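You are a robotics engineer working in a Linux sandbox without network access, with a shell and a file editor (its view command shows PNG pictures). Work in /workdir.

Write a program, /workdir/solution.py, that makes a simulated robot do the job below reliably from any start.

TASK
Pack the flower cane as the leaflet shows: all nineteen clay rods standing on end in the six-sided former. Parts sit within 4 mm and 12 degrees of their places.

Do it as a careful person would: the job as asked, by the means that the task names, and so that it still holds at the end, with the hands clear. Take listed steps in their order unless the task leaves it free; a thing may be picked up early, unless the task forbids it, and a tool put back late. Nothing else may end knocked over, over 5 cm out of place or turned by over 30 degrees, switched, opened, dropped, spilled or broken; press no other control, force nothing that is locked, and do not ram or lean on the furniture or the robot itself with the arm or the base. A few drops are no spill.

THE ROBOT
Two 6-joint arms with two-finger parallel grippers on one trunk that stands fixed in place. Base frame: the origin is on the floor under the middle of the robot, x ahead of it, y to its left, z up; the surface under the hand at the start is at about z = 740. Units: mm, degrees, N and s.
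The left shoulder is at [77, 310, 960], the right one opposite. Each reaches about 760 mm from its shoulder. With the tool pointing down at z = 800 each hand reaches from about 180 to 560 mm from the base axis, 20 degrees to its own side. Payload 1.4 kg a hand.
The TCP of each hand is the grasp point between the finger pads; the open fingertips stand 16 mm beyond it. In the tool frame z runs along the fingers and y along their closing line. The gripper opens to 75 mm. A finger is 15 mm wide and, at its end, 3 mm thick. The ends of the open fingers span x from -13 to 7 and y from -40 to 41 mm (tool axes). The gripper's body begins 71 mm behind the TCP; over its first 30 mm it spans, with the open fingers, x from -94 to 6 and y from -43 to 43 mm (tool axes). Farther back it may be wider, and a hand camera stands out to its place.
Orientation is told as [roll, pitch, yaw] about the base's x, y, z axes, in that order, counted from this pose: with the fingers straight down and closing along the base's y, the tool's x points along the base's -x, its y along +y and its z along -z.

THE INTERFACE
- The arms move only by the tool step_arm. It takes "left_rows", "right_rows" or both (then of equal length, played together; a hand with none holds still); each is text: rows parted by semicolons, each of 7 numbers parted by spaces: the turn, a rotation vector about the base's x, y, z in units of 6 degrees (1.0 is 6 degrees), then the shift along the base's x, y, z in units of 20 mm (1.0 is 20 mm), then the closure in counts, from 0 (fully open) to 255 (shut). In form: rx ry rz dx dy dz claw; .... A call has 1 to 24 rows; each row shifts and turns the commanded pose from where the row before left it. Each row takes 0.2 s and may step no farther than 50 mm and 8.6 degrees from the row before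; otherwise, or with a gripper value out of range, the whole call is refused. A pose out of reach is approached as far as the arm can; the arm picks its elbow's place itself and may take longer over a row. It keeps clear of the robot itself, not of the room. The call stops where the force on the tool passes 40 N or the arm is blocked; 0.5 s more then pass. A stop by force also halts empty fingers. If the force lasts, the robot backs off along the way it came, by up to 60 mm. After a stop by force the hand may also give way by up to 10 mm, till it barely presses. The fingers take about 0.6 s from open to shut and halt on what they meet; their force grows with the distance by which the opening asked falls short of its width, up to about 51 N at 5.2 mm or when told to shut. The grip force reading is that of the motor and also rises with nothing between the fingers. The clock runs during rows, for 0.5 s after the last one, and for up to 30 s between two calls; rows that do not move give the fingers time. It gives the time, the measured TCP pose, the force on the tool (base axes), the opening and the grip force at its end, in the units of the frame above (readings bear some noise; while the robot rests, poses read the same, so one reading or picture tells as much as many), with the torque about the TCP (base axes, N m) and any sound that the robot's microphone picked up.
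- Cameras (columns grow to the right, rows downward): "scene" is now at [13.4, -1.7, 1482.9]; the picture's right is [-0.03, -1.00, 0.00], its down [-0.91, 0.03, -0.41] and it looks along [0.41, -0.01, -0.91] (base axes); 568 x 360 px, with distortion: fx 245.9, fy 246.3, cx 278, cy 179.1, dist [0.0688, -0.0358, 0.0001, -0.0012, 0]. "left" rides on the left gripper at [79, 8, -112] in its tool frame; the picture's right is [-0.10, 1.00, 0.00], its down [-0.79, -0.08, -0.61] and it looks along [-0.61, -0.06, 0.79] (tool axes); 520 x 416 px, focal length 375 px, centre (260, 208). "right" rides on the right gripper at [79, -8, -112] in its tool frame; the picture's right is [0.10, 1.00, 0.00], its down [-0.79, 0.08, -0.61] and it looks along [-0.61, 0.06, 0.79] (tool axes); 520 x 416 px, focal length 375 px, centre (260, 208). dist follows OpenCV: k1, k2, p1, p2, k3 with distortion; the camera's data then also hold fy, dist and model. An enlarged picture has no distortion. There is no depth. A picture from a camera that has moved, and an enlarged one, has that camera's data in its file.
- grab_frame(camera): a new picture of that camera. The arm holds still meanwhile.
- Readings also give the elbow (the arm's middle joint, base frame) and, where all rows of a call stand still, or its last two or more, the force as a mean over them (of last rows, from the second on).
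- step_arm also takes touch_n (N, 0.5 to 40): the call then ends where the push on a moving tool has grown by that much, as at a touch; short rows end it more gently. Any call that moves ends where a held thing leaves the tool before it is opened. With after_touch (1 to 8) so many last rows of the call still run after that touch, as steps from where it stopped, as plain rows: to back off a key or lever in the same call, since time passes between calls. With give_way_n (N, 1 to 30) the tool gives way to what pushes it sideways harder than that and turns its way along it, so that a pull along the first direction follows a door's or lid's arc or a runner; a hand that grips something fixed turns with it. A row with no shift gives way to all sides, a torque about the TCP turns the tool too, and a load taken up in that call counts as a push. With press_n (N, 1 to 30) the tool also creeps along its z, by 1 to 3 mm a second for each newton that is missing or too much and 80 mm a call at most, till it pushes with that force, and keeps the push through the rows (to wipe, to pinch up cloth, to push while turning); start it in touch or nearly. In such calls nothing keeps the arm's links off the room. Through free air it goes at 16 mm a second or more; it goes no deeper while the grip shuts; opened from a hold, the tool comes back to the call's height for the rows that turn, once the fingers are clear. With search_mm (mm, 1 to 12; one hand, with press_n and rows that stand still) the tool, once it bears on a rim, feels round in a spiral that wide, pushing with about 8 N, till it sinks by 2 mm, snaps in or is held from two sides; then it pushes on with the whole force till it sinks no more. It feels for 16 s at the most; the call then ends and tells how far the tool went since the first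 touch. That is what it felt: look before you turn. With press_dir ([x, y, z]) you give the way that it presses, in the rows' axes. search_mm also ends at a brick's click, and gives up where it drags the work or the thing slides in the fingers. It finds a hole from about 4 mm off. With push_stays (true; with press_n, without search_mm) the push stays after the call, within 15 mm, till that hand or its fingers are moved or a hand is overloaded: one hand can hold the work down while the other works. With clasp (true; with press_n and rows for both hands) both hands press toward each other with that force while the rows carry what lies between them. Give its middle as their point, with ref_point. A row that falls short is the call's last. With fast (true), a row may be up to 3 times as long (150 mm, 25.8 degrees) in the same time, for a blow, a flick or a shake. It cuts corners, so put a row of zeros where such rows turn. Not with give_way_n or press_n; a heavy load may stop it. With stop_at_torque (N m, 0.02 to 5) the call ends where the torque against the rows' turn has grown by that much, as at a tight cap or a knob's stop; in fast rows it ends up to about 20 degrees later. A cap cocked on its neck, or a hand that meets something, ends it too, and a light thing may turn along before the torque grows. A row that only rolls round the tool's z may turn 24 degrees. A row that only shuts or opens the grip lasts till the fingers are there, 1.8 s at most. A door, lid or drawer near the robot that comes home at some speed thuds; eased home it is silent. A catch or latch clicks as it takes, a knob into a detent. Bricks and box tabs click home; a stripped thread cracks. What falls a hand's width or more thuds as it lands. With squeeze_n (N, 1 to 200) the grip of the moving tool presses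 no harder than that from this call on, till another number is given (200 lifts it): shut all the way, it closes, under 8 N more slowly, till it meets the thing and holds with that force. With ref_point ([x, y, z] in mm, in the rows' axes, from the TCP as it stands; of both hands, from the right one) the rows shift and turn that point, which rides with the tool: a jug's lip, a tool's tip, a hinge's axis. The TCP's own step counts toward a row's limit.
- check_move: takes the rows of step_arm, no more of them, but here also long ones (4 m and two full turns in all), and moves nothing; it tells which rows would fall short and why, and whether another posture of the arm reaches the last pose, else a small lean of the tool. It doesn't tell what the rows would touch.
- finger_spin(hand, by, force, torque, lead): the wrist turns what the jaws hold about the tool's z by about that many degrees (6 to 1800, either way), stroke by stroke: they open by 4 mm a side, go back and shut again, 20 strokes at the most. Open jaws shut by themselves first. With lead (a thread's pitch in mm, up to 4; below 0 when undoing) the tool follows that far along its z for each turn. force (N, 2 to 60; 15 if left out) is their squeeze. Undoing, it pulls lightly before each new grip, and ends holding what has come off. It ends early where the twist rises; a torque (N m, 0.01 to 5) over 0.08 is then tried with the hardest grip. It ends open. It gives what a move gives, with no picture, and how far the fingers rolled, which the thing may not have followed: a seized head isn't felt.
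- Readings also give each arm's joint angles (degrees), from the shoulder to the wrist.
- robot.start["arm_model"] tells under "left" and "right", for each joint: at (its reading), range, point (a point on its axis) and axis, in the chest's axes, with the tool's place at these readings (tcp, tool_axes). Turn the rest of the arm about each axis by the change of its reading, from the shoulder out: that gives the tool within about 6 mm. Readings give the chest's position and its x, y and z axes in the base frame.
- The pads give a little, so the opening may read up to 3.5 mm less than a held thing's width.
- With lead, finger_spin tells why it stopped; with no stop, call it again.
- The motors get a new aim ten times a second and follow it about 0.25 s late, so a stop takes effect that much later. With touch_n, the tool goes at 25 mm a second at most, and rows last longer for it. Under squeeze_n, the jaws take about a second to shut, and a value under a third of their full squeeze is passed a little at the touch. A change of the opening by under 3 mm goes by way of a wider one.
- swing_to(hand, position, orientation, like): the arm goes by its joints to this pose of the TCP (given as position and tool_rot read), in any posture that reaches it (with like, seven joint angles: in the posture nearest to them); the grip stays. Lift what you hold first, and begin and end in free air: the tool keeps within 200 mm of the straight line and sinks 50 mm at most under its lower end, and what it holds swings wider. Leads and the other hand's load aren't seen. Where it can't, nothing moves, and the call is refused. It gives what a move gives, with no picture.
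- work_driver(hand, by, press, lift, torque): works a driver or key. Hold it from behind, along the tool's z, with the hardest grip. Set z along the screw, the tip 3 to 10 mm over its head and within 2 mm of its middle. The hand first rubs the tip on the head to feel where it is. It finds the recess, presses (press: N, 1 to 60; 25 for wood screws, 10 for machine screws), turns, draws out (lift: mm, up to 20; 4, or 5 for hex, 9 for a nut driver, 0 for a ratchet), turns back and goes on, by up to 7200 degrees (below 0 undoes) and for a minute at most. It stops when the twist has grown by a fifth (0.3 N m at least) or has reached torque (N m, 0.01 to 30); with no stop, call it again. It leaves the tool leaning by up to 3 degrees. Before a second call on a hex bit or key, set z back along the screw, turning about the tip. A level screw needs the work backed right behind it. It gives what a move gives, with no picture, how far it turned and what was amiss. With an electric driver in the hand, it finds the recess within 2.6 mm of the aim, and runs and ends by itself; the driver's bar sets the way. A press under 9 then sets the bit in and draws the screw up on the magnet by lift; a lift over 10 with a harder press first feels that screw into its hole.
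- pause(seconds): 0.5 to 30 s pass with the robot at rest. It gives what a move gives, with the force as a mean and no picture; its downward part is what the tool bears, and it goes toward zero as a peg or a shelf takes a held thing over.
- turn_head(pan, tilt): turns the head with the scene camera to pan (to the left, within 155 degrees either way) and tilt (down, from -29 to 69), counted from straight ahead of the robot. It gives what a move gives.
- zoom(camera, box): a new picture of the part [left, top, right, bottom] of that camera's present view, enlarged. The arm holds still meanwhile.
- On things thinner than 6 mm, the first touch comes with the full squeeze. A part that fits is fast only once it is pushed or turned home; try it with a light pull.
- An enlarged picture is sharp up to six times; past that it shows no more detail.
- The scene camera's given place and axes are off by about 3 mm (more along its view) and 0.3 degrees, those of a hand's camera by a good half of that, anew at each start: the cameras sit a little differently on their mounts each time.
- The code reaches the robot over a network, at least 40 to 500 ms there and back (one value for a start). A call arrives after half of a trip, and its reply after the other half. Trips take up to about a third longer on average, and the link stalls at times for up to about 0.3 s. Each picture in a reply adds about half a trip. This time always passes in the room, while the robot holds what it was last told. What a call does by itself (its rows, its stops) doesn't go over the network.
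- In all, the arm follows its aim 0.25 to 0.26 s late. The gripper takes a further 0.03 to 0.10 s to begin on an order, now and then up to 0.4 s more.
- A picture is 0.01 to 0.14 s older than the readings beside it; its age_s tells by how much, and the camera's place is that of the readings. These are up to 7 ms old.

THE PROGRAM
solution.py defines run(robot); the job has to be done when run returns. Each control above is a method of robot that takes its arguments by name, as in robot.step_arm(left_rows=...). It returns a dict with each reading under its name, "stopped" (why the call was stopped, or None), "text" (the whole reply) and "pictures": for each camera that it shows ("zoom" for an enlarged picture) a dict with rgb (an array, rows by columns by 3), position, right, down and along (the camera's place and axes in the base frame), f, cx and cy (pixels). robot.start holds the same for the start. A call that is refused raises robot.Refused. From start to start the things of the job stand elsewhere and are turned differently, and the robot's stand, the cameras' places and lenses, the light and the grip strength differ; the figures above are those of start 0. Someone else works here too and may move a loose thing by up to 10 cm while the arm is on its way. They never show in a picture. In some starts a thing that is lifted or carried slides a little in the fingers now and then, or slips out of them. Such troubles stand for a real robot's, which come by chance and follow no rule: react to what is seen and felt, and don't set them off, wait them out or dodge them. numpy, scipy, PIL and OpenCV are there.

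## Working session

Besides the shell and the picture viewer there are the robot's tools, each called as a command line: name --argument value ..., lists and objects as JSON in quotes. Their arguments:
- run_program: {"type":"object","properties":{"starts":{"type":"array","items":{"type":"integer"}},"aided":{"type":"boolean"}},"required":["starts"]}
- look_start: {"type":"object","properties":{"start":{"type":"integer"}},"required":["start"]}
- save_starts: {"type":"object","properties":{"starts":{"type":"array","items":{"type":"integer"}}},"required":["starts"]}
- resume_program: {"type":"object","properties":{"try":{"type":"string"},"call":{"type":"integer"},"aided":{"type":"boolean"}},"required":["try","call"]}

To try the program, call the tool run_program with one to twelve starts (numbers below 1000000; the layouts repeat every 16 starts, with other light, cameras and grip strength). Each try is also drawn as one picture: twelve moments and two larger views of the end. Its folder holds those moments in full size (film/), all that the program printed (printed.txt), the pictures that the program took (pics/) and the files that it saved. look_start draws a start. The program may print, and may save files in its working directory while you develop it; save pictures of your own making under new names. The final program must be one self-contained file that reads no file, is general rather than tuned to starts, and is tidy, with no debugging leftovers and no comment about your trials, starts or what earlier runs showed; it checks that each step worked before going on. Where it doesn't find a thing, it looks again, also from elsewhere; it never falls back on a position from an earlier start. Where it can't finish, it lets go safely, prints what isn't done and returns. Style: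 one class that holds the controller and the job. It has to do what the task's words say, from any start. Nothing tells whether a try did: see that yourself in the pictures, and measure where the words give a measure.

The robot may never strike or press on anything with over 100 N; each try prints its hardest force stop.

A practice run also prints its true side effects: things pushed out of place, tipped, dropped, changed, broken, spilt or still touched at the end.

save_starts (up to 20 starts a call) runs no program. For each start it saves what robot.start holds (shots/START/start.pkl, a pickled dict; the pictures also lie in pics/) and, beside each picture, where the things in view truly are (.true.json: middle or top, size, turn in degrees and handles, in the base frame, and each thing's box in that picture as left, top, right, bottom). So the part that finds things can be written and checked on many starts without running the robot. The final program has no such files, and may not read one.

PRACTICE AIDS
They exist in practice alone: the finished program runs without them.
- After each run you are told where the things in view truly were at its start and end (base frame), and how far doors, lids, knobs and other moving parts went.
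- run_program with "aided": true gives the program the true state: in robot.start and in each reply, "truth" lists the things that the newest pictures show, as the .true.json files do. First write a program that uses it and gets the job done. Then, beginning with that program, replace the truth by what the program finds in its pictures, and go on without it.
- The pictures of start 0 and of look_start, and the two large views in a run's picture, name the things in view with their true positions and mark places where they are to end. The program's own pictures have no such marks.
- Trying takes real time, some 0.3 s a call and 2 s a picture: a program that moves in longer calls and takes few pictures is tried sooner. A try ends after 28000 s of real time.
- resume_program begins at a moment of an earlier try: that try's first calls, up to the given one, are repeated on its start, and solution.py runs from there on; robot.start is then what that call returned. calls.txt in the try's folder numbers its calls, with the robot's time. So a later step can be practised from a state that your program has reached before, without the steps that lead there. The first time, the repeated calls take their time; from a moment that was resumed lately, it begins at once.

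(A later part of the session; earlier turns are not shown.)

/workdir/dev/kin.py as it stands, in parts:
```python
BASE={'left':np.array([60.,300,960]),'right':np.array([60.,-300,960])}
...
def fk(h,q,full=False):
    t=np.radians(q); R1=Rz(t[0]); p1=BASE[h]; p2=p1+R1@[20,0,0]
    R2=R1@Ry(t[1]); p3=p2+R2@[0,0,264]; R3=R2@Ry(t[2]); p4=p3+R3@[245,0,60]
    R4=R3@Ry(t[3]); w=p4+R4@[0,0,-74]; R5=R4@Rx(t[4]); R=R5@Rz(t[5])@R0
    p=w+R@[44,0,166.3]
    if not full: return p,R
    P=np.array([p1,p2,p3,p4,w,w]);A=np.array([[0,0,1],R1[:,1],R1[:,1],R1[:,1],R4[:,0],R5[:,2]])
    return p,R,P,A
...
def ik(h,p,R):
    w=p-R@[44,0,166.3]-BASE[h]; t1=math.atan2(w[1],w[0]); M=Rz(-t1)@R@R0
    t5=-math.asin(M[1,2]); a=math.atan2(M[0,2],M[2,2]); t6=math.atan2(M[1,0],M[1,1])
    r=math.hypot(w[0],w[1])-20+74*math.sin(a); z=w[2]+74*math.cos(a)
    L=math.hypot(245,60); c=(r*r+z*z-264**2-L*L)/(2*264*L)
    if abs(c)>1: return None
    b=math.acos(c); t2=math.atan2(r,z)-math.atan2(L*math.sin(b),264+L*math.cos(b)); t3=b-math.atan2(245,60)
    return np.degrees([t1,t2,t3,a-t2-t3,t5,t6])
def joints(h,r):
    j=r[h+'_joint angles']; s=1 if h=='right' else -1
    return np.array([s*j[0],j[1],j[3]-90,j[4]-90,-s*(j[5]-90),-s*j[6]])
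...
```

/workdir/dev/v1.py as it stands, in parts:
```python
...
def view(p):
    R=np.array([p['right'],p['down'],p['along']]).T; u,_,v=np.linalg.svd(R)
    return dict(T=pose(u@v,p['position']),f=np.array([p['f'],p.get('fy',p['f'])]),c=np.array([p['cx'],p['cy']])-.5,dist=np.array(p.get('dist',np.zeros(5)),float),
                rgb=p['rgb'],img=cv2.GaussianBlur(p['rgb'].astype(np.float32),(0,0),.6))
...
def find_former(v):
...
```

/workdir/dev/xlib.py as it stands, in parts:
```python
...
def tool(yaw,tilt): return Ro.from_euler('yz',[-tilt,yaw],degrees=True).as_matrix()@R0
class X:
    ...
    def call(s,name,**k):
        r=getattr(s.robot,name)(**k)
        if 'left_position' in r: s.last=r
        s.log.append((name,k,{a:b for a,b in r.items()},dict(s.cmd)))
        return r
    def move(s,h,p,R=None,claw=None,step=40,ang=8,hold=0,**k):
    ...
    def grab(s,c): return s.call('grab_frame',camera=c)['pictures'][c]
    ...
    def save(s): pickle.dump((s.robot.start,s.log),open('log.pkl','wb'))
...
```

```bash
cd /workdir; cat dev/v1.py; cat tmp/fitshape.py; cat tmp/fitshape2.py
```

```text
import cv2
TABLE_Z=740.; FLOOR_Z=748.
def pose(R=None,p=(0,0,0)):
    T=np.eye(4); T[:3,3]=p
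    if R is not None: T[:3,:3]=R
    return T
def inv(T): return pose(T[:3,:3].T,-T[:3,:3].T@T[:3,3])
def apply(T,X): return X@T[:3,:3].T+T[:3,3]
def expv(v): return cv2.Rodrigues(np.array(v,float))[0]
def logv(R): return Ro.from_matrix(R).as_rotvec()
def inset(P,c):
    E=np.roll(P,-1,0)-P; n=np.c_[E[:,1],-E[:,0]]; n/=np.linalg.norm(n,axis=1)[:,None]
    m=np.roll(n,1,0); return P-c*(n+m)/(1+(n*m).sum(1))[:,None]
def hexagon(a,ph=0): t=np.radians(np.arange(6)*60+ph); return a/math.cos(math.pi/6)*np.c_[np.cos(t),np.sin(t)]
def ring(P,z): return np.c_[P,np.full(len(P),z)]
from scipy.spatial import ConvexHull
def planes(V):
    e=ConvexHull(V).equations; return e[np.unique(e.round(4),axis=0,return_index=True)[1]]
def hidden(F,eye,X,margin=0.05):
    a=F[:,:3]@eye+F[:,3]+margin; b=X@F[:,:3].T+F[:,3]+margin
    with np.errstate(divide='ignore',invalid='ignore'): t=a/(a-b)
    tin=np.where((a>0)&(b<=0),t,0).max(1); tout=np.where((a<=0)&(b>0),t,1).min(1)
    return ~((a>0)&(b>0)).any(1)&(tin<tout)
def marks(a,b,n1,n2,kind,step,trim):
    L=np.linalg.norm(b-a); t=(b-a)/L; m=int((L-2*trim)/step)+1
    if L<2*trim: return []
    s=L/2+(np.arange(m)-(m-1)/2)*step
    return [np.r_[a+t*k,t,n1,n2,kind] for k in s]
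OUTLINE,CREASE,LINE,STEP=range(4)
def former_model(ai=45.2,ao=53.1,h=15.85,c=1.5,w=74.6):
    Hi,Ho=hexagon(ai),hexagon(ao);M=[];S=[];up=np.array([0,0,1.])
    for i in range(6):
        j=(i+1)%6;P=np.array([Hi[i],Ho[i],Ho[j],Hi[j]])
        S.append(planes(np.vstack([ring(P,0),ring(P,h-c),ring(inset(P,c),h)])))
        n=Rz(np.radians(60*i+30))[:,0]
        for H,s in((Ho,1),(Hi,-1)):
            a,b=ring(H[[i,j]],0);sl=(s*n+up)/2**.5
            M+=marks(a,b,s*n,-up,OUTLINE,2.5,3)+marks(a+up*(h-c),b+up*(h-c),s*n,sl,CREASE,2.5,3)
            M+=marks(a+up*h-s*n*c,b+up*h-s*n*c,sl,up,OUTLINE,2.5,4)
    for i in range(4):
        R=Rz(i*np.pi/2);n=R[:,0]
        M+=marks(R@[w-.3,-w,-.3],R@[w-.3,w,-.3],n,up,OUTLINE,3,5)
    return dict(marks=np.array(M),solids=S)
FORMER=former_model()
def view(p):
    R=np.array([p['right'],p['down'],p['along']]).T; u,_,v=np.linalg.svd(R)
    return dict(T=pose(u@v,p['position']),f=np.array([p['f'],p.get('fy',p['f'])]),c=np.array([p['cx'],p['cy']])-.5,dist=np.array(p.get('dist',np.zeros(5)),float),
                rgb=p['rgb'],img=cv2.GaussianBlur(p['rgb'].astype(np.float32),(0,0),.6))
def pix(v,X):
    x=X[...,:2]/np.maximum(X[...,2:],1e-3)
    if v['dist'].any():
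        k1,k2,p1,p2,k3=v['dist'];r=np.minimum((x*x).sum(-1,keepdims=True),2.2);xy=x[...,:1]*x[...,1:]
        x=x*(1+r*(k1+r*(k2+r*k3)))+np.concatenate([2*p1*xy+p2*(r+2*x[...,:1]**2),p1*(r+2*x[...,1:]**2)+2*p2*xy],-1)
    return x*v['f']+v['c']
def sample(img,uv,border=cv2.BORDER_REPLICATE):
    uv=uv.astype(np.float32); return cv2.remap(img,uv[...,0],uv[...,1],cv2.INTER_LINEAR,borderMode=border)
def profile(img,uv,n,rad):
    s=np.arange(-rad,rad+1); t=np.c_[-n[:,1],n[:,0]]
    return sum(sample(img,uv[:,None]+k*t[:,None]+s[None,:,None]*n[:,None]) for k in(-1.5,0,1.5))/3
def peak(G,W,rad):
    s=np.arange(-rad,rad+1); C=G[:,1:-1]; S=C*W*((C>=G[:,2:])&(C>G[:,:-2]))
    k=np.argmax(S*np.exp(-.5*(s/rad)**2),1); i=np.arange(len(k))
    a,b,c=G[i,k],G[i,k+1],G[i,k+2]
    return s[k]+np.clip(.5*(a-c)/np.minimum(a-2*b+c,-1e-6),-1,1),S[i,k]
def visible(v,body,T,blockers=()):
    M=body['marks'];eye=inv(T)[:3,3];d=eye-M[:,:3];d/=np.linalg.norm(d,axis=1)[:,None]
    a,b=(d*M[:,6:9]).sum(1),(d*M[:,9:12]).sum(1);k=M[:,12]
    ok=np.where(k==OUTLINE,(a*b<0),np.where(k==CREASE,(np.maximum(a,b)>0)&((b>0)|(a>0)),a>.2))
    M=M[ok];X=apply(T,M[:,:3]);uv=pix(v,X)
    ok=(uv>4).all(1)&(uv<np.array(v['rgb'].shape[1::-1])-5).all(1)&(X[:,2]>20)
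    for F in body['solids']: ok&=~hidden(F,eye,M[:,:3])
    for F,Tb in blockers:
        Ti=inv(Tb);ok&=~hidden(F,Ti[:3,3],apply(Ti,X),-.5)
    M,X,uv=M[ok],X[ok],uv[ok];t=pix(v,X+M[:,3:6]@T[:3,:3].T*.1)-uv
    return M,uv,np.c_[t[:,1],-t[:,0]]/np.maximum(np.linalg.norm(t,axis=1),1e-9)[:,None]
def track(views,body,T,radii,prior,blockers=()):
    T0=T
    for rad in radii:
        obs=[];tot=0
        for v in views:
            M,uv,n=visible(v,body,T,blockers);tot+=len(M)
            if not len(M): continue
            P=profile(v['img'],uv,n,rad+2);G=np.linalg.norm(P[:,2:]-P[:,:-2],axis=2)/2
            o,w=peak(G,1,rad);ok=w>3
            obs.append((v,M[ok,:3],uv[ok]+o[ok,None]*n[ok],n[ok],np.minimum(w[ok]/20,1)))
        for it in range(5):
            J=[];r=[];W=[]
            for v,X,u,n,w in obs:
                Xc=apply(T,X);g=np.c_[n*v['f'],-(n*v['f']*Xc[:,:2]).sum(1)/Xc[:,2]]/Xc[:,2:]
                J.append(np.c_[g,np.cross(Xc-T[:3,3],g)]);r.append(((u-pix(v,Xc))*n).sum(1));W.append(w)
            J,r,W=np.vstack(J),np.concatenate(r),np.concatenate(W)
            sc=max(rad*.5*.7**it*.6,.25);W=W/(1+(r/sc)**2)**2/(sc*sc*8)
            e=np.r_[T0[:3,3]-T[:3,3],logv(T0[:3,:3]@T[:3,:3].T)]
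            H=J.T@(J*W[:,None]);d=np.linalg.solve(H+prior,J.T@(W*r)+prior@e)
            T=pose(expv(d[3:])@T[:3,:3],T[:3,3]+d[:3])
    return T,H,(np.abs(r)<.7).sum()/tot,obs
def find_former(v):
    xs=np.arange(200,760,2.);ys=np.arange(-450,450,2.);G=np.stack(np.meshgrid(xs,ys,[FLOOR_Z+12],indexing='ij'),-1)[:,:,0]
    I=np.log(sample(v['img'],pix(v,apply(inv(v['T']),G))).mean(2)+10)
    k=np.arange(-44,45)*2.;P=np.stack(np.meshgrid(k,k,indexing='ij'),-1);best=(-9,)
    for a in np.radians(np.arange(-90,90,5)):
        Q=P@Rz(a)[:2,:2];r=(Q@hexagon(1,30).T*math.cos(math.pi/6)).max(2)
        wall=(r>46)&(r<52);plate=(r>58)&(np.abs(Q).max(2)<66);K=np.float32(wall/wall.sum()-plate/plate.sum())
        S=cv2.filter2D(I,-1,K);i,j=np.unravel_index(S.argmax(),S.shape)
        if S[i,j]>best[0]: best=(S[i,j],pose(Rz(a),[xs[i],ys[j],FLOOR_Z]))
    return best
def info(sp,sr): return np.diag(np.r_[np.ones(3)/sp**2,np.ones(3)/np.radians(sr)**2])
def lock_former(v,T):
    M,uv,n=visible(v,FORMER,T); g=v['img'].mean(2)
    gx,gy=[cv2.GaussianBlur(cv2.Sobel(np.log(g+15),cv2.CV_32F,*d),(0,0),1.5) for d in((1,0),(0,1))]
    c=pix(v,T[:3,3]);sh=np.stack(np.meshgrid(*[np.arange(-48,49,2.)]*2),-1).reshape(-1,1,2);best=[]
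    for a in np.radians(np.arange(-8,8.1,2)):
      for s in(.95,1,1.05):
        R=expv(a*T[:3,2]);T2=pose(R@T[:3,:3],T[:3,3]*s);M,uv,n=visible(v,FORMER,T2);uv,n=uv[::2],n[::2]
        S=np.minimum(np.abs(sample(gx,uv+sh,0)*n[:,0]+sample(gy,uv+sh,0)*n[:,1]),1.2).mean(1);k=S.argmax()
        u=(c+sh[k,0]-v['c'])/v['f'];d0=T[:3,3]/np.linalg.norm(T[:3,3]);d1=np.r_[u,1]/np.linalg.norm(np.r_[u,1])
        best.append((S[k],pose(expv(np.cross(d0,d1)))@T2))
    return max(best,key=lambda b:b[0])[1]
import sys,pickle,glob,numpy as np,cv2,math
from scipy.spatial.transform import Rotation as Ro
from scipy.optimize import least_squares
exec(open('dev/xlib.py').read());exec(open('dev/kin.py').read());exec(open('dev/v1.py').read())
from PIL import Image
np.set_printoptions(precision=2,suppress=True,linewidth=150)
def soft(v,kind):
    L=np.log(v['img']+12);a,b=L[...,0]-L[...,1],L[...,2]-L[...,1]
    s=dict(filler=np.minimum(-a-.09,b+.1)/.08,petal=np.minimum(a-.05,b+.3*a-.1)/.1,leaf=np.minimum(np.minimum(-a-.12,-b-.3),.65*a-b+.05)/.1,centre=np.minimum(a-.05,-b-.85)/.15)[kind]
    return np.clip(.5+s/2,0,1).astype(np.float32)
def sym(h): h=np.reshape(h,(-1,2)); return np.vstack([h,h[::-1]*[1,-1]])
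def prism(B,Tp,c): return np.vstack([ring(B,17-c),ring(B,c-17),ring(Tp,17),ring(Tp,-17)])
t=np.arange(24)*np.pi/12
SH=dict(filler=(lambda p:prism(sym([7,p[0],7-p[1],p[0],p[2],p[3]]),sym(p[4:8]),p[8]),[22.5,.3,-7,5.7,6.5,20,-6,5,1.2],-94),
 leaf=(lambda p:prism(sym([13.5,p[0],p[1],p[2],p[3],p[4],p[5],p[6]]),sym(p[7:13]),p[13]),[1.6,-7.3,8.8,-8,8.6,-13.5,.4,12.3,1,-7.2,7.6,-12.2,.2,1.2],169),
 petal=(lambda p:prism(sym([9.5,p[0],p[1],p[2],p[3],p[4]]),sym(p[5:11]),p[11]),[5.5,0,11,-9.5,5.5,8.3,4.8,0,9.6,-8.3,4.8,1.2],-80),
 centre=(lambda p:prism(p[0]*np.c_[np.cos(t),np.sin(t)],p[1]*np.c_[np.cos(t),np.sin(t)],p[2]),[9.4,8.2,1.2],0))
def hull(v,V,T):
    uv=pix(v,apply(T,V));H=uv[cv2.convexHull(uv.astype(np.float32),returnPoints=False)[:,0]];E=np.roll(H,-1,0)-H;L=np.linalg.norm(E,axis=1)+1e-9
    return H,E,L,np.c_[E[:,1],-E[:,0]]/L[:,None]
def edges(v,V,T,rad):
    H,E,L,N=hull(v,V,T);s=np.arange(0,L.sum(),4.);cs=np.r_[0,np.cumsum(L)];k=np.searchsorted(cs,s,'right')-1
    uv=H[k]+E[k]*((s-cs[k])/L[k])[:,None];n=N[k];ok=(uv>6).all(1)&(uv<[514,410]).all(1);uv,n=uv[ok],n[ok]
    P=profile(v['img'],uv,n,rad+2);G=np.linalg.norm(P[:,2:]-P[:,:-2],axis=2)/2;C=profile(v['cls'],uv,n,rad+4)
    o,w=peak(G,C[:,:-8]*(1-C[:,8:]),rad);ok=w>2
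    return uv[ok]+o[ok,None]*n[ok]
def dist(v,V,T,U):
    H,E,L,N=hull(v,V,T);d=U[:,None]-H;s=np.clip((d*E).sum(2)/L**2,0,1);D=np.linalg.norm(d-s[...,None]*E,axis=2).min(1)
    return D*np.where(((d*N).sum(2)>0).any(1),1,-1)
def moved(T,d): return pose(expv(d[3:]/20)@T[:3,:3],T[:3,3]+d[:3])
st,log=pickle.load(open('runs/012_start160/log.pkl','rb'))
kind=sys.argv[1];f,p,yaw=SH[kind];p=np.array(p,float);VS=[]
for i,l in enumerate(log):
    if l[0]=='zoom' and log[i-1][2].get('kind')==kind:
        v=view(l[2]['pictures']['zoom']);v['cls']=soft(v,kind);P=log[i-1][2]['P'] if kind!='petal' else [457,151,763]
        T=inv(v['T'])@pose(Rz(np.radians(yaw)),P);best=[]
        for a in(-8,-4,0,4,8):
          for s in(.95,1,1.05):
            T2=pose(T[:3,:3]@Rz(np.radians(a)),T[:3,3]*s)
            for _ in range(2):
                H=hull(v,f(p),T2)[0];o=H.min(0)-10;K=np.zeros(np.int32(H.max(0)-o+10)[::-1],np.uint8);cv2.fillConvexPoly(K,np.int32(H-o),1)
                K=K*1.-(cv2.dilate(K,np.ones((17,17)))-K)*1.;K2=cv2.erode(np.uint8(K>0),np.ones((17,17)));K=np.float32(K-.8*K2)
                S=cv2.matchTemplate(cv2.copyMakeBorder(v['cls'],60,60,60,60,cv2.BORDER_CONSTANT,value=0)-.5,K,cv2.TM_CCORR)/np.abs(K).sum();_,m,_,loc=cv2.minMaxLoc(S)
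                u=pix(v,T2[:3,3])+loc-o-60;d1=np.r_[(u-v['c'])/v['f'],1];d1/=np.linalg.norm(d1);d0=T2[:3,3]/np.linalg.norm(T2[:3,3]);T2=pose(expv(np.cross(d0,d1)))@T2
            best.append((m,T2))
        T=max(best,key=lambda b:b[0])[1]
        for rad in(16,8,4):
            U=edges(v,f(p),T,rad);T=moved(T,least_squares(lambda d:np.r_[dist(v,f(p),moved(T,d),U),d*.2],np.zeros(6),loss='cauchy',f_scale=rad/5,diff_step=None,x_scale=1).x)
        VS.append([v,T])
p0=p.copy();n=len(p)
for rad in(6,4,3):
    US=[edges(v,f(p),T,rad) for v,T in VS]
    def res(x): V=f(x[:n]);return np.concatenate([dist(v,V,moved(T,x[n+6*i:n+6*i+6]),U) for i,((v,T),U) in enumerate(zip(VS,US))]+[(x[:n]-p0)*.3,x[n:]*.1])
    r=least_squares(res,np.r_[p,np.zeros(6*len(VS))],loss='cauchy',f_scale=.4,max_nfev=25);p=r.x[:n]
    for i,a in enumerate(VS): a[1]=moved(a[1],r.x[n+6*i:n+6*i+6])
    print(p,'mad',np.median(np.abs(r.fun)))
print('sd',np.sqrt(np.diag(np.linalg.inv(r.jac.T@r.jac)))[:n]*.5)
ims=[];tops=[]
g=np.arange(-24,24,.1) if kind=='filler' else np.arange(-15,15,1/16);G=np.stack(np.meshgrid(g,g,[17.]),-1)[:,:,0]
for (v,T),U in zip(VS,US):
    im=v['rgb'].copy();d=dist(v,f(p),T,U)
    for u,e in zip(U,d): cv2.circle(im,np.int32(u),1,(0,255,0) if abs(e)<.5 else (255,0,0) if e>0 else (0,0,255),-1)
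    ims.append(cv2.resize(im,(360,288),interpolation=cv2.INTER_AREA));c=-(T[:3,2]@T[:3,3])/np.linalg.norm(T[:3,3])
    tops.append((c,sample(v['img'],pix(v,apply(T,G)))))
tops.sort(key=lambda t:-t[0])
pickle.dump((p,VS,tops,g),open('tmp/shape_%s.pkl'%kind,'wb'))
while len(ims)%5: ims.append(ims[0]*0)
tt=np.hstack([cv2.resize(np.uint8(np.clip(t[1]*200/np.percentile(t[1][160:320,160:320],99),0,255)),(450,450)) for t in tops[:4]])
Image.fromarray(np.vstack([np.hstack(ims[i:i+5]) for i in range(0,len(ims),5)]+[tt])).save('tmp/s_%s.png'%kind)
src=open('tmp/fitshape.py').read();exec(src[:src.index("st,log=")])
def bevel(P,b):
    E=np.roll(P,-1,0)-P;E/=np.linalg.norm(E,axis=1)[:,None];return np.stack([P-b*np.roll(E,1,0),P+b*E],1).reshape(-1,2)
def sy(h):
    h=np.reshape(h,(-1,2));m=h[::-1]*[1,-1];return np.vstack([h,m[m[:,1]!=0]])
def both(L): return L+[(a,-b,c,-d) for a,b,c,d in L if b or d]
def leaf(p):
    P=sy([13.5,p[0],p[1],p[2],p[3],0]);return prism(bevel(P,p[4]),bevel(inset(P,p[5]),p[6]),p[7]),both([(-9,0,10.5,0)]+[(x+y0*p[10],y0,x+y1*p[10],y1) for x,y0,y1 in zip(p[8]+p[9]*np.arange(4),[1.2,1.2,1.2,1.0],[6,4.8,3.4,2.1])]),[]
def petal(p):
    P=sy([9.5,p[0],p[1],p[2],p[3],p[4]]);return prism(bevel(P,p[5]),bevel(inset(P,p[6]),p[7]),p[8]),both([(-7,0,3.5,0),(-7,p[9],2,p[10]),(-7,p[11],.3,p[12])]),[]
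def filler(p):
    P=sy([7,p[0],p[1],p[2]]);return prism(bevel(P,p[3]),bevel(sy(p[4:8]),p[8]),p[9]),[],[(p[10],p[11],p[13],1),(p[10],-p[11],p[13],1),(p[12],0,p[13],1)]
def centre(p):
    c=np.c_[np.cos(t),np.sin(t)];return prism(p[0]*c,p[1]*c,p[2]),[],[(0,0,p[3],-1),(0,0,p[4],1),(0,0,p[5],-1)]
kind=sys.argv[1];F=globals()[kind]
p=np.array(dict(leaf=[1.9,-7.6,9,-13.8,.55,1.2,.55,1.2,-10.8,5.3,.67,.38,.3],petal=[6,0,11.2,-9.5,5.5,.7,1.2,.7,1.2,1.67,3,3.47,6,.25,.25],filler=[23,-7.16,6.3,.5,6.2,20.5,-6,5.3,.5,1.2,2.4,9,-2.9,2.1],centre=[9.67,8.46,1.2,2.65,5.35,7.25])[kind],float)
_,VS,_,g=pickle.load(open('tmp/shape_%s.pkl'%kind,'rb'));p0=p.copy();n=len(p)
if kind=='centre': VS=VS[:-1]
def decal(p):
    _,L,C=F(p);X=[];D=[];K=[]
    for a,b,c,d in L:
        A,B=np.array([a,b]),np.array([c,d])
        t_=(B-A)/np.linalg.norm(B-A);n_=np.array([t_[1],-t_[0]]);w_=p[-2] if b==0 and d==0 else p[-1]
        for s in np.linspace(0,1,6):
            for e in(1,-1): X.append(A+s*(B-A)+e*w_*n_);D.append(e*t_);K.append(-1)
    for x,y,r,s in C:
        for a in np.arange(16)*np.pi/8: X.append([x+r*np.cos(a),y+r*np.sin(a)]);D.append([-np.sin(a),np.cos(a)]);K.append(s)
    return ring(np.array(X),17),ring(np.array(D),0),np.array(K)
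def dmeas(v,T,rad):
    X,D,K=decal(p);uv=pix(v,apply(T,X));t=pix(v,apply(T,X+.1*D))-uv;nn=np.c_[t[:,1],-t[:,0]]/np.linalg.norm(t,axis=1)[:,None]
    side=np.sign(((pix(v,apply(T,X+.1*np.c_[D[:,1],-D[:,0],D[:,2]]))-uv)*nn).sum(1))
    c=-(T[:3,2]@T[:3,3])/np.linalg.norm(T[:3,3]);P=profile(v['img'][...,:2].sum(2),uv,nn,rad+4)
    G=np.where(K[:,None]==0,(P[:,:-6]+P[:,6:])/2-(P[:,2:-4]+2*P[:,3:-3]+P[:,4:-2])/4,-(P[:,4:-2]-P[:,2:-4])/2*(K*side)[:,None])
    o,w=peak(G,1,rad);return uv+o[:,None]*nn,nn,(w>2)*(c>.25)
if kind=='leaf':
    for a in VS[4:6]:
        v,T=a;top=apply(T,np.array([0,0,17.]));R=inv(v['T'])[:3,:3]@Ro.from_euler('xyz',[3,2,171],True).as_matrix();a[1]=pose(R,top*1.03-R[:,2]*17)
for rad in(14,10,7,5,4,3):
    US=[edges(v,F(p)[0],T,rad) for v,T in VS];DS=[dmeas(v,T,rad) for v,T in VS]
    def res(x):
        V=F(x[:n])[0];X=decal(x[:n])[0];r=[(x[:n]-p0)*.3,x[n:]*.1]
        for i,((v,T),U,(u,nn,w)) in enumerate(zip(VS,US,DS)):
            T2=moved(T,x[n+6*i:n+6*i+6]);r+=[dist(v,V,T2,U),((u-pix(v,apply(T2,X)))*nn).sum(1)*w]
        return np.concatenate(r)
    r=least_squares(res,np.r_[p,np.zeros(6*len(VS))],loss='cauchy',f_scale=rad/7,max_nfev=25);p=r.x[:n]
    for i,a in enumerate(VS): a[1]=moved(a[1],r.x[n+6*i:n+6*i+6])
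    print(p.round(3).tolist(),'mad',np.median(np.abs(r.fun[r.fun!=0])))
print('sd',np.sqrt(np.diag(np.linalg.inv(r.jac.T@r.jac)))[:n]*.5)
print('decal mad',[round(float(np.median(np.abs(((u-pix(v,apply(T,decal(p)[0])))*nn).sum(1)))),2) for (v,T),(u,nn,w) in zip(VS,DS)])
print('sil mad',[round(float(np.median(np.abs(dist(v,F(p)[0],T,U)))),2) for (v,T),U in zip(VS,US)])
print('world',np.array([np.r_[(v['T']@T)[:3,3],Ro.from_matrix((v['T']@T)[:3,:3]).as_euler('xyz',True)] for v,T in VS]).round(1).tolist())
ims=[]
for (v,T),(u,nn,w),U in zip(VS,DS,US):
    im=cv2.resize(np.uint8(255*(v['rgb']/255)**.7),None,fx=1.15,fy=1.15)
    for a in pix(v,apply(T,decal(p)[0])): cv2.circle(im,np.int32((a+.5)*1.15),1,(255,0,0),-1)
    for a in pix(v,apply(T,F(p)[0])): cv2.circle(im,np.int32((a+.5)*1.15),1,(255,255,0),-1)
    ims.append(im)
Image.fromarray(np.hstack([ims[i] for i in(0,4,5)])).save('tmp/a.png')
```

View /workdir/start0/pics/000_scene.png

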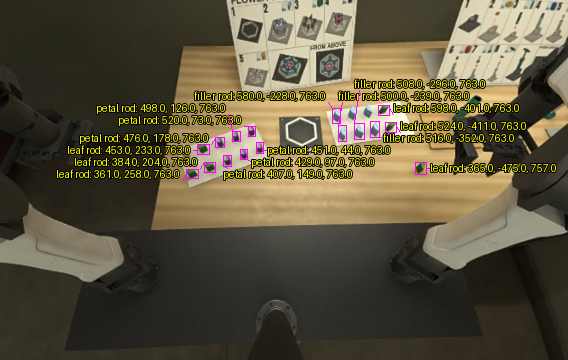

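```bash
cd /workdir; cat dev/e6.py; echo ------; cat dev/e7.py; ls runs/011_start160 runs/011_start160/pics runs/008_start10/pics; cat tmp/mo.py; cat tmp/fitfing.py
```

```text
def run(robot):
    import time
    print('wall',time.time())
    x=X(robot)
    x.move('left',[170,520,1000],tool(40,0)); x.move('right',[170,-520,1000],tool(-40,0))
    x.call('turn_head',pan=0,tilt=57)
    p=x.grab('scene')
    things={}
    def note():
        for t in x.log[-1][2].get('truth',[]): things[json.dumps(t.get('centre',t.get('top')))]=t
    import json
    note()
    for P in ([570,400,760],[570,0,760],[570,-400,760],[320,380,760],[320,0,760],[320,-380,760]):
        u=proj(p,P); x.zoom('scene',[u[0]-95,u[1]-60,u[0]+95,u[1]+60]); note()
    T=list(things.values()); print(sorted(set(t['name'] for t in T)),len(T))
    def pos(t): return np.array(t.get('centre',t.get('top')),float)
    rng=np.random.default_rng(int(abs(p['f'])*100))
    for h,names in (('right',['filler','leaf']),('left',['petal','centre'])):
        for n in names:
            C=[t for t in T if n in t['name'] and 'rod' in t['name']]
            if not C: continue
            t=min(C,key=lambda t:abs(np.linalg.norm((pos(t)-BASE[h])[:2])-470)); P=pos(t); d=P-BASE[h]
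            yaw=math.degrees(math.atan2(d[1],d[0]))+rng.uniform(-35,35); tilt=rng.uniform(0,30)
            while ik(h,P+[15*math.cos(math.radians(yaw)),15*math.sin(math.radians(yaw)),130],tool(yaw,tilt)) is None and tilt<40: tilt+=3
            x.move(h,P+[0,0,130],tool(yaw,tilt),claw=120)
            x.move(h,P+[0,0,65],tool(yaw,tilt),hold=3)
            x.grab(h); x.zoom(h,[130,50,390,258])
            x.move(h,P+[0,0,130],tool(yaw,tilt))
        s=1 if h=='left' else -1
        x.move(h,[270,s*200,900],tool(-s*20,0),claw=0)
        x.move(h,[270,s*100,860],tool(-s*20,0),claw=0,hold=3); x.grab(h)
        x.move(h,[270,s*100,860],tool(-s*20,0),claw=180,hold=4); x.grab(h)
        x.move(h,[270,s*400,950],tool(0,0))
    x.save()
    print('wall',time.time())
------
import cv2
def classes(rgb):
    L=np.log(cv2.GaussianBlur(rgb.astype(np.float32),(0,0),.8)+12);a,b=L[...,0]-L[...,1],L[...,2]-L[...,1]
    return dict(filler=(a<-.11)&(b>-.08),petal=(a>.05)&(b+.3*a>.12),leaf=(a<-.15)&(b<-.35)&(b<.65*a),centre=(a>.1)&(b<-.95))
def run(robot):
    x=X(robot)
    for h,kind,P in (('right','filler',[500,-239,763]),('right','leaf',[365,-475,757]),('left','petal',[407,149,763]),('left','centre',[434,292,763])):
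        P=np.array(P,float);d=P-BASE[h];b=math.degrees(math.atan2(d[1],d[0]))
        x.move(h,P+[-30,0,140],tool(b,10))
        for yaw,tilt in ((-70,0),(-70,30),(-20,35),(0,5),(-20,-30),(50,-30),(75,0),(60,30),(30,45)):
            R=tool(b+yaw,tilt);ray=R@np.array([-.55,0,.83]);ray/=np.linalg.norm(ray)
            for D in range(150,260,5):
                cam=P-D*ray;tcp=cam-R@[79,0,-112]
                if tcp[2]>P[2]+55: break
            if ik(h,tcp+10*d/np.linalg.norm(d),R) is None: print('skip',kind,yaw,tilt);continue
            x.move(h,tcp,R,hold=3)
            p=x.grab(h);u=proj(p,P)
            n,lab,st,c=cv2.connectedComponentsWithStats(cv2.morphologyEx(classes(p['rgb'])[kind].astype(np.uint8),cv2.MORPH_CLOSE,np.ones((3,3))))
            ks=[k for k in range(1,n) if st[k,4]>300]
            if not ks: continue
            k=min(ks,key=lambda k:np.linalg.norm(c[k]-u));u=st[k,:2]+st[k,2:4]/2;w=max(st[k,2],st[k,3]*1.25)*.62;w=min(max(w,44),90)
            x.log[-1][2]['kind']=kind;x.log[-1][2]['P']=P
            x.zoom(h,[u[0]-w,u[1]-.8*w,u[0]+w,u[1]+.8*w])
        x.move(h,P+[-30,0,140],tool(b,10))
        if kind in('leaf','centre'):
            s=1 if h=='left' else -1
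            x.move(h,[250,s*250,900],tool(-s*20,0))
            x.move(h,[260,s*60,840],tool(-s*90,-10))
            for claw in (0,100,190,255):
                x.move(h,*x.cmd[h],claw=claw,hold=5);p=x.grab(h);g=x.last[h+'_finger_gap']
                for sg in ((-1,1) if claw<150 else (0,)):
                    u=proj(p,x.pose(h)[0]+x.pose(h)[1]@[0,sg*g/2,2]);x.zoom(h,[u[0]-65,u[1]-52,u[0]+65,u[1]+52])
            x.move(h,[250,s*250,900],tool(-s*20,0),claw=0);x.move(h,[250,s*450,950],tool(0,0))
    x.save()
runs/008_start10/pics:
000_left.json
000_left.png
000_right.json
000_right.png
000_scene.json
000_scene.png
006_right.json
006_right.png
012_right.json
012_right.png
017_right.json
017_right.png
023_right.json
023_right.png
029_right.json
029_right.png
035_right.json
035_right.png
041_right.json
041_right.png
047_right.json
047_right.png
053_right.json
053_right.png
059_right.json
059_right.png
064_right.json
064_right.png
070_right.json
070_right.png
076_right.json
076_right.png
082_right.json
082_right.png
088_right.json
088_right.png
094_right.json
094_right.png
099_right.json
099_right.png
105_right.json
105_right.png
111_right.json
111_right.png
117_right.json
117_right.png
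123_right.json
123_right.png
129_right.json
129_right.png
134_right.json
134_right.png
140_right.json
140_right.png
146_right.json
146_right.png
151_right.json
151_right.png
157_right.json
157_right.png
163_right.json
163_right.png
167_right.json
167_right.png
169_right.json
169_right.png
172_right.json
172_right.png
174_right.json
174_right.png
177_right.json
177_right.png
179_right.json
179_right.png
182_right.json
182_right.png
184_right.json
184_right.png
187_right.json
187_right.png
189_right.json
189_right.png
192_right.json
192_right.png
194_right.json
194_right.png

runs/011_start160:
calls.txt
film
film.png
log.pkl
pics
printed.txt
solution.py

runs/011_start160/pics:
000_left.json
000_left.png
000_right.json
000_right.png
000_scene.json
000_scene.png
005_scene.json
005_scene.png
006_zoom.json
006_zoom.png
007_zoom.json
007_zoom.png
008_zoom.json
008_zoom.png
009_zoom.json
009_zoom.png
010_zoom.json
010_zoom.png
011_zoom.json
011_zoom.png
015_right.json
015_right.png
016_zoom.json
016_zoom.png
021_right.json
021_right.png
022_zoom.json
022_zoom.png
027_right.json
027_right.png
029_right.json
029_right.png
035_left.json
035_left.png
036_zoom.json
036_zoom.png
041_left.json
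041_left.png
043_left.json
043_left.png
import sys
from PIL import Image
def mont(files,out,cols=2,scale=1.0):
    ims=[Image.open(f).convert('RGB') for f in files]
    w=max(i.width for i in ims);h=max(i.height for i in ims)
    rows=(len(ims)+cols-1)//cols
    M=Image.new('RGB',(w*cols,h*rows))
    for k,i in enumerate(ims): M.paste(i,((k%cols)*w,(k//cols)*h))
    if scale!=1: M=M.resize((int(M.width*scale),int(M.height*scale)),Image.LANCZOS)
    M.save(out)
if __name__=='__main__':
    mont(sys.argv[4:],sys.argv[1],int(sys.argv[2]),float(sys.argv[3]))
src=open('tmp/fitshape.py').read();exec(src[:src.index("st,log=")])
F=[v for v in pickle.load(open('tmp/fing.pkl','rb')) if v['h']==sys.argv[1]]
# pad: y0, front x, tip z, back x, knee x,z, far x ; outer: tip(x,y,z) knee(x,y,z) far(x,y)
p=np.array([0,7.8,11.5,-3.2,-16,-4,-31, 9,3.2,10.3, 9.5,8.3,-8, 12,26, 0,0,0,0,0,0.])
def segs(p,g):
    out=[]
    for s in(-1,1):
        Y=lambda y:s*(g/2+y)
        P=np.array([[p[1],Y(p[0]),p[2]],[p[3],Y(p[0]),p[2]],[p[4],Y(p[0]),p[5]],[p[6],Y(p[0]),-35]])
        O=np.array([[p[7],Y(p[8]),p[9]],[p[10],Y(p[11]),p[12]],[p[13],Y(p[14]),-38]])
        for Q in([O,P] if g>40 else [O]):
            for a,b in zip(Q,Q[1:]):
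                for k in np.linspace(.15,.85,12): out.append(np.r_[a+k*(b-a),(b-a)/np.linalg.norm(b-a)])
    return np.array(out)
def TT(v,p): return inv(v['M'])@pose(expv(p[18:21]/100),p[15:18])
p0=p.copy()
for rad in(16,10,6,4,3):
    obs=[]
    for v in F:
        r_=rad if v['z'] else max(2,rad//3);S=segs(p,v['g']);T=TT(v,p);uv=pix(v,apply(T,S[:,:3]));t=pix(v,apply(T,S[:,:3]+.1*S[:,3:]))-uv;n=np.c_[t[:,1],-t[:,0]]/np.linalg.norm(t,axis=1)[:,None]
        P=profile(v['img'],uv,n,r_+2);G=np.linalg.norm(P[:,2:]-P[:,:-2],axis=2)/2;o,w=peak(G,1,r_)
        obs.append((uv+o[:,None]*n,n,(w>5)*((uv>5).all(1)&(uv<[515,411]).all(1))))
    def res(x): return np.concatenate([((u-pix(v,apply(TT(v,x),segs(x,v['g'])[:,:3])))*n).sum(1)*w for v,(u,n,w) in zip(F,obs)]+[(x-p0)*np.r_[np.ones(15)*.05,5,.05,5,.5,.5,.5]])
    r=least_squares(res,p,loss='cauchy',f_scale=rad/6);p=r.x;print(p.round(2).tolist(),np.median(np.abs(r.fun[r.fun!=0])))
ims=[]
for v in [F[i] for i in(0,2,7)]:
    im=np.uint8(255*(v['rgb']/255)**.6)
    for a in pix(v,apply(TT(v,p),segs(p,v['g'])[:,:3])): cv2.circle(im,np.int32(a+.5),1,(255,0,0),-1)
    ims.append(im)
Image.fromarray(np.hstack(ims)).save('tmp/a.png')
```

```bash
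cd /workdir; python tmp/mo.py tmp/a.png 3 1.0 runs/011_start160/pics/007_zoom.png runs/008_start10/pics/167_right.png runs/008_start10/pics/179_right.png runs/011_start160/pics/015_right.png runs/011_start160/pics/029_right.png runs/011_start160/pics/005_scene.png; cat runs/008_start10/solution.py | tail -45
```

```text
    R4=R3@Ry(t[3]); w=p4+R4@[0,0,-74]; R5=R4@Rx(t[4]); R=R5@Rz(t[5])@R0
    p=w+R@[44,0,166.3]
    if not full: return p,R
    P=np.array([p1,p2,p3,p4,w,w]);A=np.array([[0,0,1],R1[:,1],R1[:,1],R1[:,1],R4[:,0],R5[:,2]])
    return p,R,P,A
def jac(h,q):
    p,R,P,A=fk(h,q,True); return np.vstack([np.cross(A,p-P).T,A.T])
def ik(h,p,R):
    w=p-R@[44,0,166.3]-BASE[h]; t1=math.atan2(w[1],w[0]); M=Rz(-t1)@R@R0
    t5=-math.asin(M[1,2]); a=math.atan2(M[0,2],M[2,2]); t6=math.atan2(M[1,0],M[1,1])
    r=math.hypot(w[0],w[1])-20+74*math.sin(a); z=w[2]+74*math.cos(a)
    L=math.hypot(245,60); c=(r*r+z*z-264**2-L*L)/(2*264*L)
    if abs(c)>1: return None
    b=math.acos(c); t2=math.atan2(r,z)-math.atan2(L*math.sin(b),264+L*math.cos(b)); t3=b-math.atan2(245,60)
    return np.degrees([t1,t2,t3,a-t2-t3,t5,t6])
def joints(h,r):
    j=r[h+'_joint angles']; s=1 if h=='right' else -1
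    return np.array([s*j[0],j[1],j[3]-90,j[4]-90,-s*(j[5]-90),-s*j[6]])
def run(robot):
    x=X(robot); h='right'
    def rows(qs,**k):
        out=[]
        for q in qs:
            p,R=fk(h,q); p0,Ra=x.cmd[h]
            rv=np.degrees(Ro.from_matrix(R@Ra.T).as_rotvec())
            out.append(' '.join('%.5f'%v for v in [*(rv/6),*((p-p0)/20)])+' %d'%x.claw[h]); x.cmd[h]=(p,R)
        return x.call('step_arm',**{h+'_rows':';'.join(out)},**k)
    x.call('turn_head',pan=0,tilt=55)
    x.move(h,[400,-200,930],tool(20,10))
    x.move(h,[480,-40,830],tool(30,10),claw=170,hold=6)
    q0=ik(h,*x.cmd[h])
    A=np.array([.9,2.6,2.6,2.6,2.2,2.2])
    seq=np.r_[np.arange(0,1,.05),np.arange(1,-1,-.05),np.arange(-1,1,.05),np.arange(1,0,-.1)]
    for i,s in enumerate(seq):
        q=q0+A*s*np.array([1,1,-1,1,1,1])
        rows([q,q])
        if i%4==0: x.grab(h)
    rng=np.random.default_rng(0)
    D=np.array([.6,2.4,2.0,1.8,1.2,1.2])
    for i in range(12):
        q=q0+rng.normal(size=6)*.7
        k=np.arange(22); w=(1-k/22*.8)*(np.where(k%2,1,-1) if i<6 else np.where((k//2)%2,1,-1))
        rows([q+D*a*np.array([1,1,-1,1,1,1])*1.3 for a in w]+[q,q])
        x.grab(h)
    x.save()
```

View /workdir/tmp/a.png

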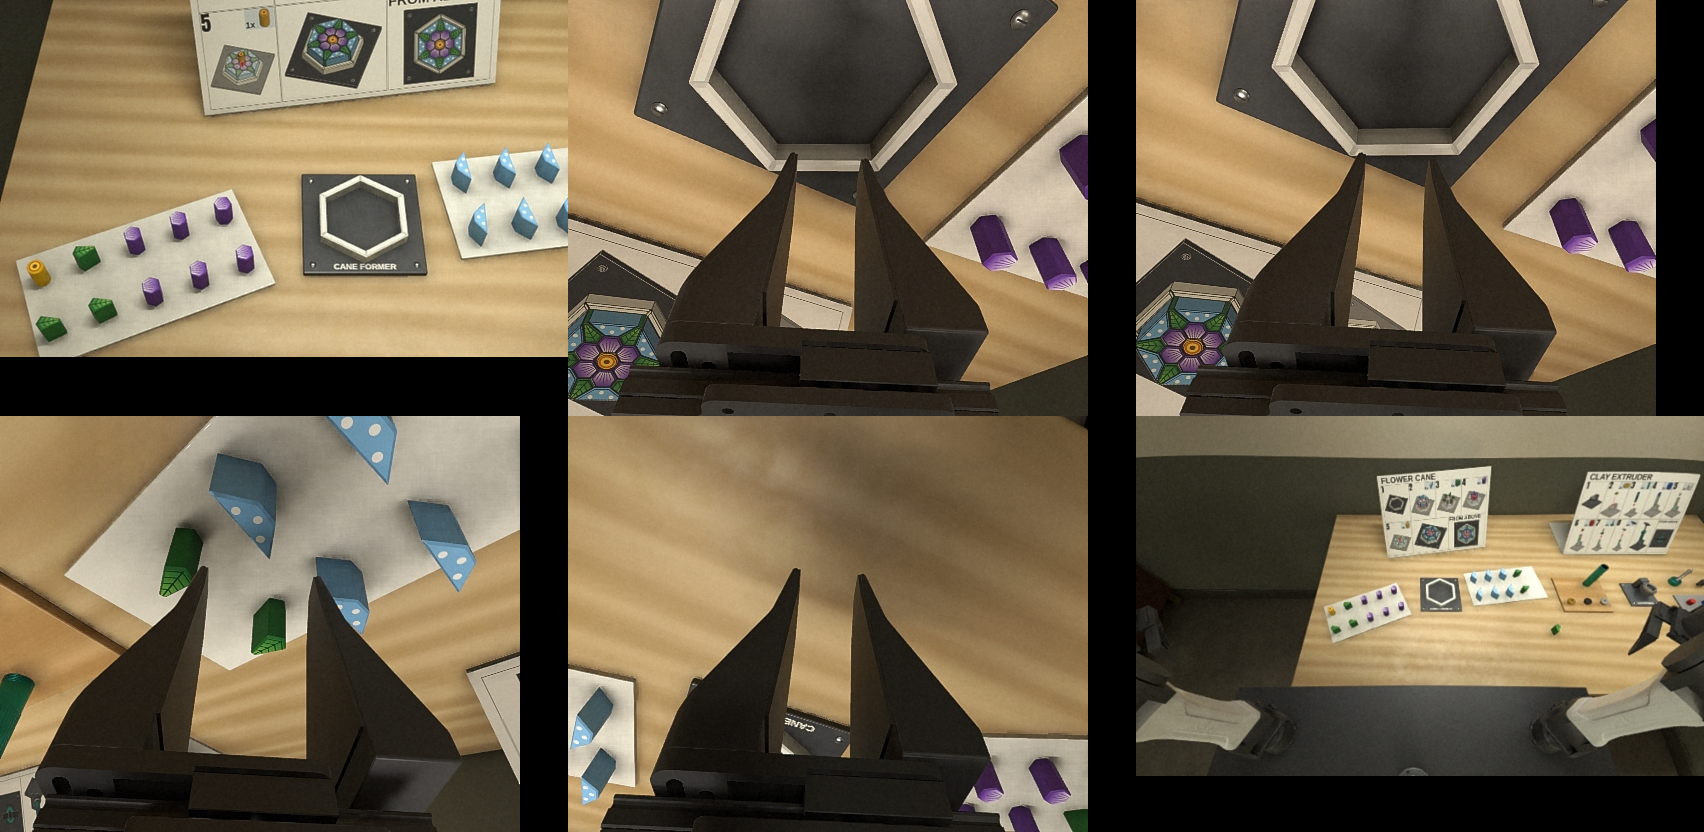

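```bash
cd /workdir; cat > dev/e8.py <<'EOF'
def run(robot):
    x=X(robot); h='right'
    x.move('left',[170,520,1000],tool(40,0)); x.move('right',[170,-520,1000],tool(-40,0))
    x.call('turn_head',pan=0,tilt=57)
    F=find_former(view(x.grab('scene')))[1]; P=F[:3,3]
    d=P-BASE[h]; b=math.degrees(math.atan2(d[1],d[0]))
    def rows(qs,tag=None,**k):
        out=[]
        for q in qs:
            p,R=fk(h,q); p0,Ra=x.cmd[h]
            rv=np.degrees(Ro.from_matrix(R@Ra.T).as_rotvec())
            out.append(' '.join('%.5f'%v for v in [*(rv/6),*((p-p0)/20)])+' %d'%x.claw[h]); x.cmd[h]=(p,R)
        r=x.call('step_arm',**{h+'_rows':';'.join(out)},**k); x.log[-1][2].update(tag=tag,c=qs[-1],F=F); return r
    R=tool(b+20,25); p=P+[0,0,70]
    x.move(h,[300,-200,950],tool(b,10)); x.move(h,p+[0,0,50],R,claw=170); x.move(h,p,R,hold=2)
    q0=ik(h,p,R); dq=ik(h,p-[0,0,10],R)-q0; s=np.where(dq>=0,1.,-1); s[0]=1; s[4]=-1; s[5]=1
    print('q0',q0.round(1),'dq',dq.round(2))
    band=np.array([.4,1.65,.72,.6,.6,.65]); rng=np.random.default_rng(0)
    back=np.maximum(np.abs(dq)*1.5,np.array([.8,1.2,1,1.2,1.2,1.2]))
    for tag,prof,pic in (('fast',[1,1,1],0),('mid',[.33,.67,1,1,1],1),('slow',[.2,.4,.55,.7,.8,.88,.94,.98,1,1,1],0),('lin',list(np.linspace(.1,1,10))+[1,1],0)):
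        for i in range(10):
            q=q0+rng.normal(size=6)*.25
            a=q-s*(back+band); m=q-s*back+s*band; e=q+s*band
            rows([(a+e)/2,a,a,a,m]+[m+(e-m)*t for t in prof],tag)
            if pic: x.grab(h)
    rows([e]*10,'rest')
    for step in (1,3):
        q=q0; a=q-s*(back+band); m=q-s*back+s*band; e=q+s*band
        rows([(a+e)/2,a,a,a,m]+[m+(e-m)*t for t in (.33,.67,1,1,1)],'pre')
        for i in range(1,9):
            rows([ik(h,p-[0,0,step*i],R)+s*band]*3,'down%d'%step)
    x.move(h,[300,-200,900],tool(0,0)); x.move(h,[250,-200,790],tool(0,0),hold=2)
    r=x.move(h,[250,-200,730],step=5,touch_n=3); print(r['text'][:300].replace('\n','|'))
    r=x.move(h,x.cmd[h][0]+[0,0,80],hold=2); print('after touch +80',r[h+'_position'],r[h+'_tool_rot'])
    r=x.call('swing_to',hand=h,position=[250,-200,850],orientation=[0,0,0]); print('swing',r[h+'_position'],r[h+'_tool_rot'],r['time']); x.cmd[h]=(np.array([250.,-200,850]),tool(0,0))
    r=x.move(h,[300,-200,900],tool(0,0)); r=x.move(h,[250,-200,790],tool(0,0),hold=2); print('again',r[h+'_position'],r[h+'_tool_rot'])
    x.move(h,[250,-300,900],tool(0,0))
    x.save()
EOF
cat dev/xlib.py dev/kin.py dev/v1.py dev/e8.py > solution.py; python -c "
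import pickle,glob,numpy as np,math
exec(open('dev/xlib.py').read());exec(open('dev/kin.py').read())
for f in sorted(glob.glob('runs/01[01]*/log.pkl')):
    st,log=pickle.load(open(f,'rb'))
    e=[np.abs(fk(h,joints(h,l[2]))[0]-l[2][h+'_position']).max() for l in log if 'left_position' in l[2] for h in('left','right')]
    print(f[9:17],round(max(e),2),st['chest position'],end='; ')
print(); print([j['range'] for j in st['arm_model']['right']['joints']] if 'joints' in st['arm_model']['right'] else st['arm_model']['right'])
print(st.keys())
"
```

```text
start101 0.6 [0.1, -0.1, 960.0]; start103 0.57 [-0.1, 0.1, 960.1]; start110 0.59 [-0.1, 0.0, 959.9]; start124 0.67 [0.1, -0.1, 959.9]; start136 0.51 [-0.1, -0.1, 960.0]; start147 0.57 [0.1, 0.1, 960.2]; start160 0.56 [0.0, -0.1, 959.9]; start161 0.53 [-0.0, -0.0, 960.0]; start162 0.58 [-0.1, -0.1, 959.9]; start164 0.54 [0.1, -0.0, 960.2]; start166 0.59 [-0.1, -0.0, 960.1]; start169 0.56 [0.1, 0.1, 960.1]; start170 0.67 [-0.2, 0.1, 960.0]; start171 0.66 [0.0, -0.1, 959.8]; start173 0.65 [-0.0, 0.1, 960.0]; start175 0.54 [-0.1, -0.1, 960.1]; 
{'at': [-30.17, 5.52, 0.0, 92.5, 81.89, 90.65, -29.75], 'range': [[-148.0, 173.0], [-88.0, 118.0], [0.0, 0.0], [2.0, 175.0], [-88.0, 88.0], [2.0, 178.0], [-118.0, 118.0]], 'point': [[60.0, -300.0, -40.9], [77.3, -310.0, 0.0], [77.3, -310.0, 0.0], [99.3, -322.8, 262.8], [316.3, -448.9, 288.0], [350.5, -468.8, 214.1], [316.2, -449.4, 178.7]], 'axis': [[0.0, 0.0, 1.0], [0.5025, 0.8646, 0.0], [0.0, 0.0, 0.0], [0.5025, 0.8646, 0.0], [0.5025, 0.8646, 0.0], [-0.8646, 0.5025, -0.0017], [-0.0043, -0.0107, -0.9999]], 'slides': [False, False, False, False, False, False, False], 'tcp': [271.6, -450.5, 47.9], 'tool_axes': [[-1.0, 0.0073, 0.0042], [0.0073, 0.9999, -0.0108], [-0.0043, -0.0107, -0.9999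]]}
dict_keys(['stopped', 'text', 'time', 'left_position', 'left_tool_rot', 'left_force', 'left_ft_torque', 'left_finger_gap', 'left_grasp_force', 'left_joint angles', 'left_elbow', 'right_position', 'right_tool_rot', 'right_force', 'right_ft_torque', 'right_finger_gap', 'right_grasp_force', 'right_joint angles', 'right_elbow', 'chest position', 'chest axes', 'head pan, tilt', 'truth', 'pictures', 'arm_model'])
```

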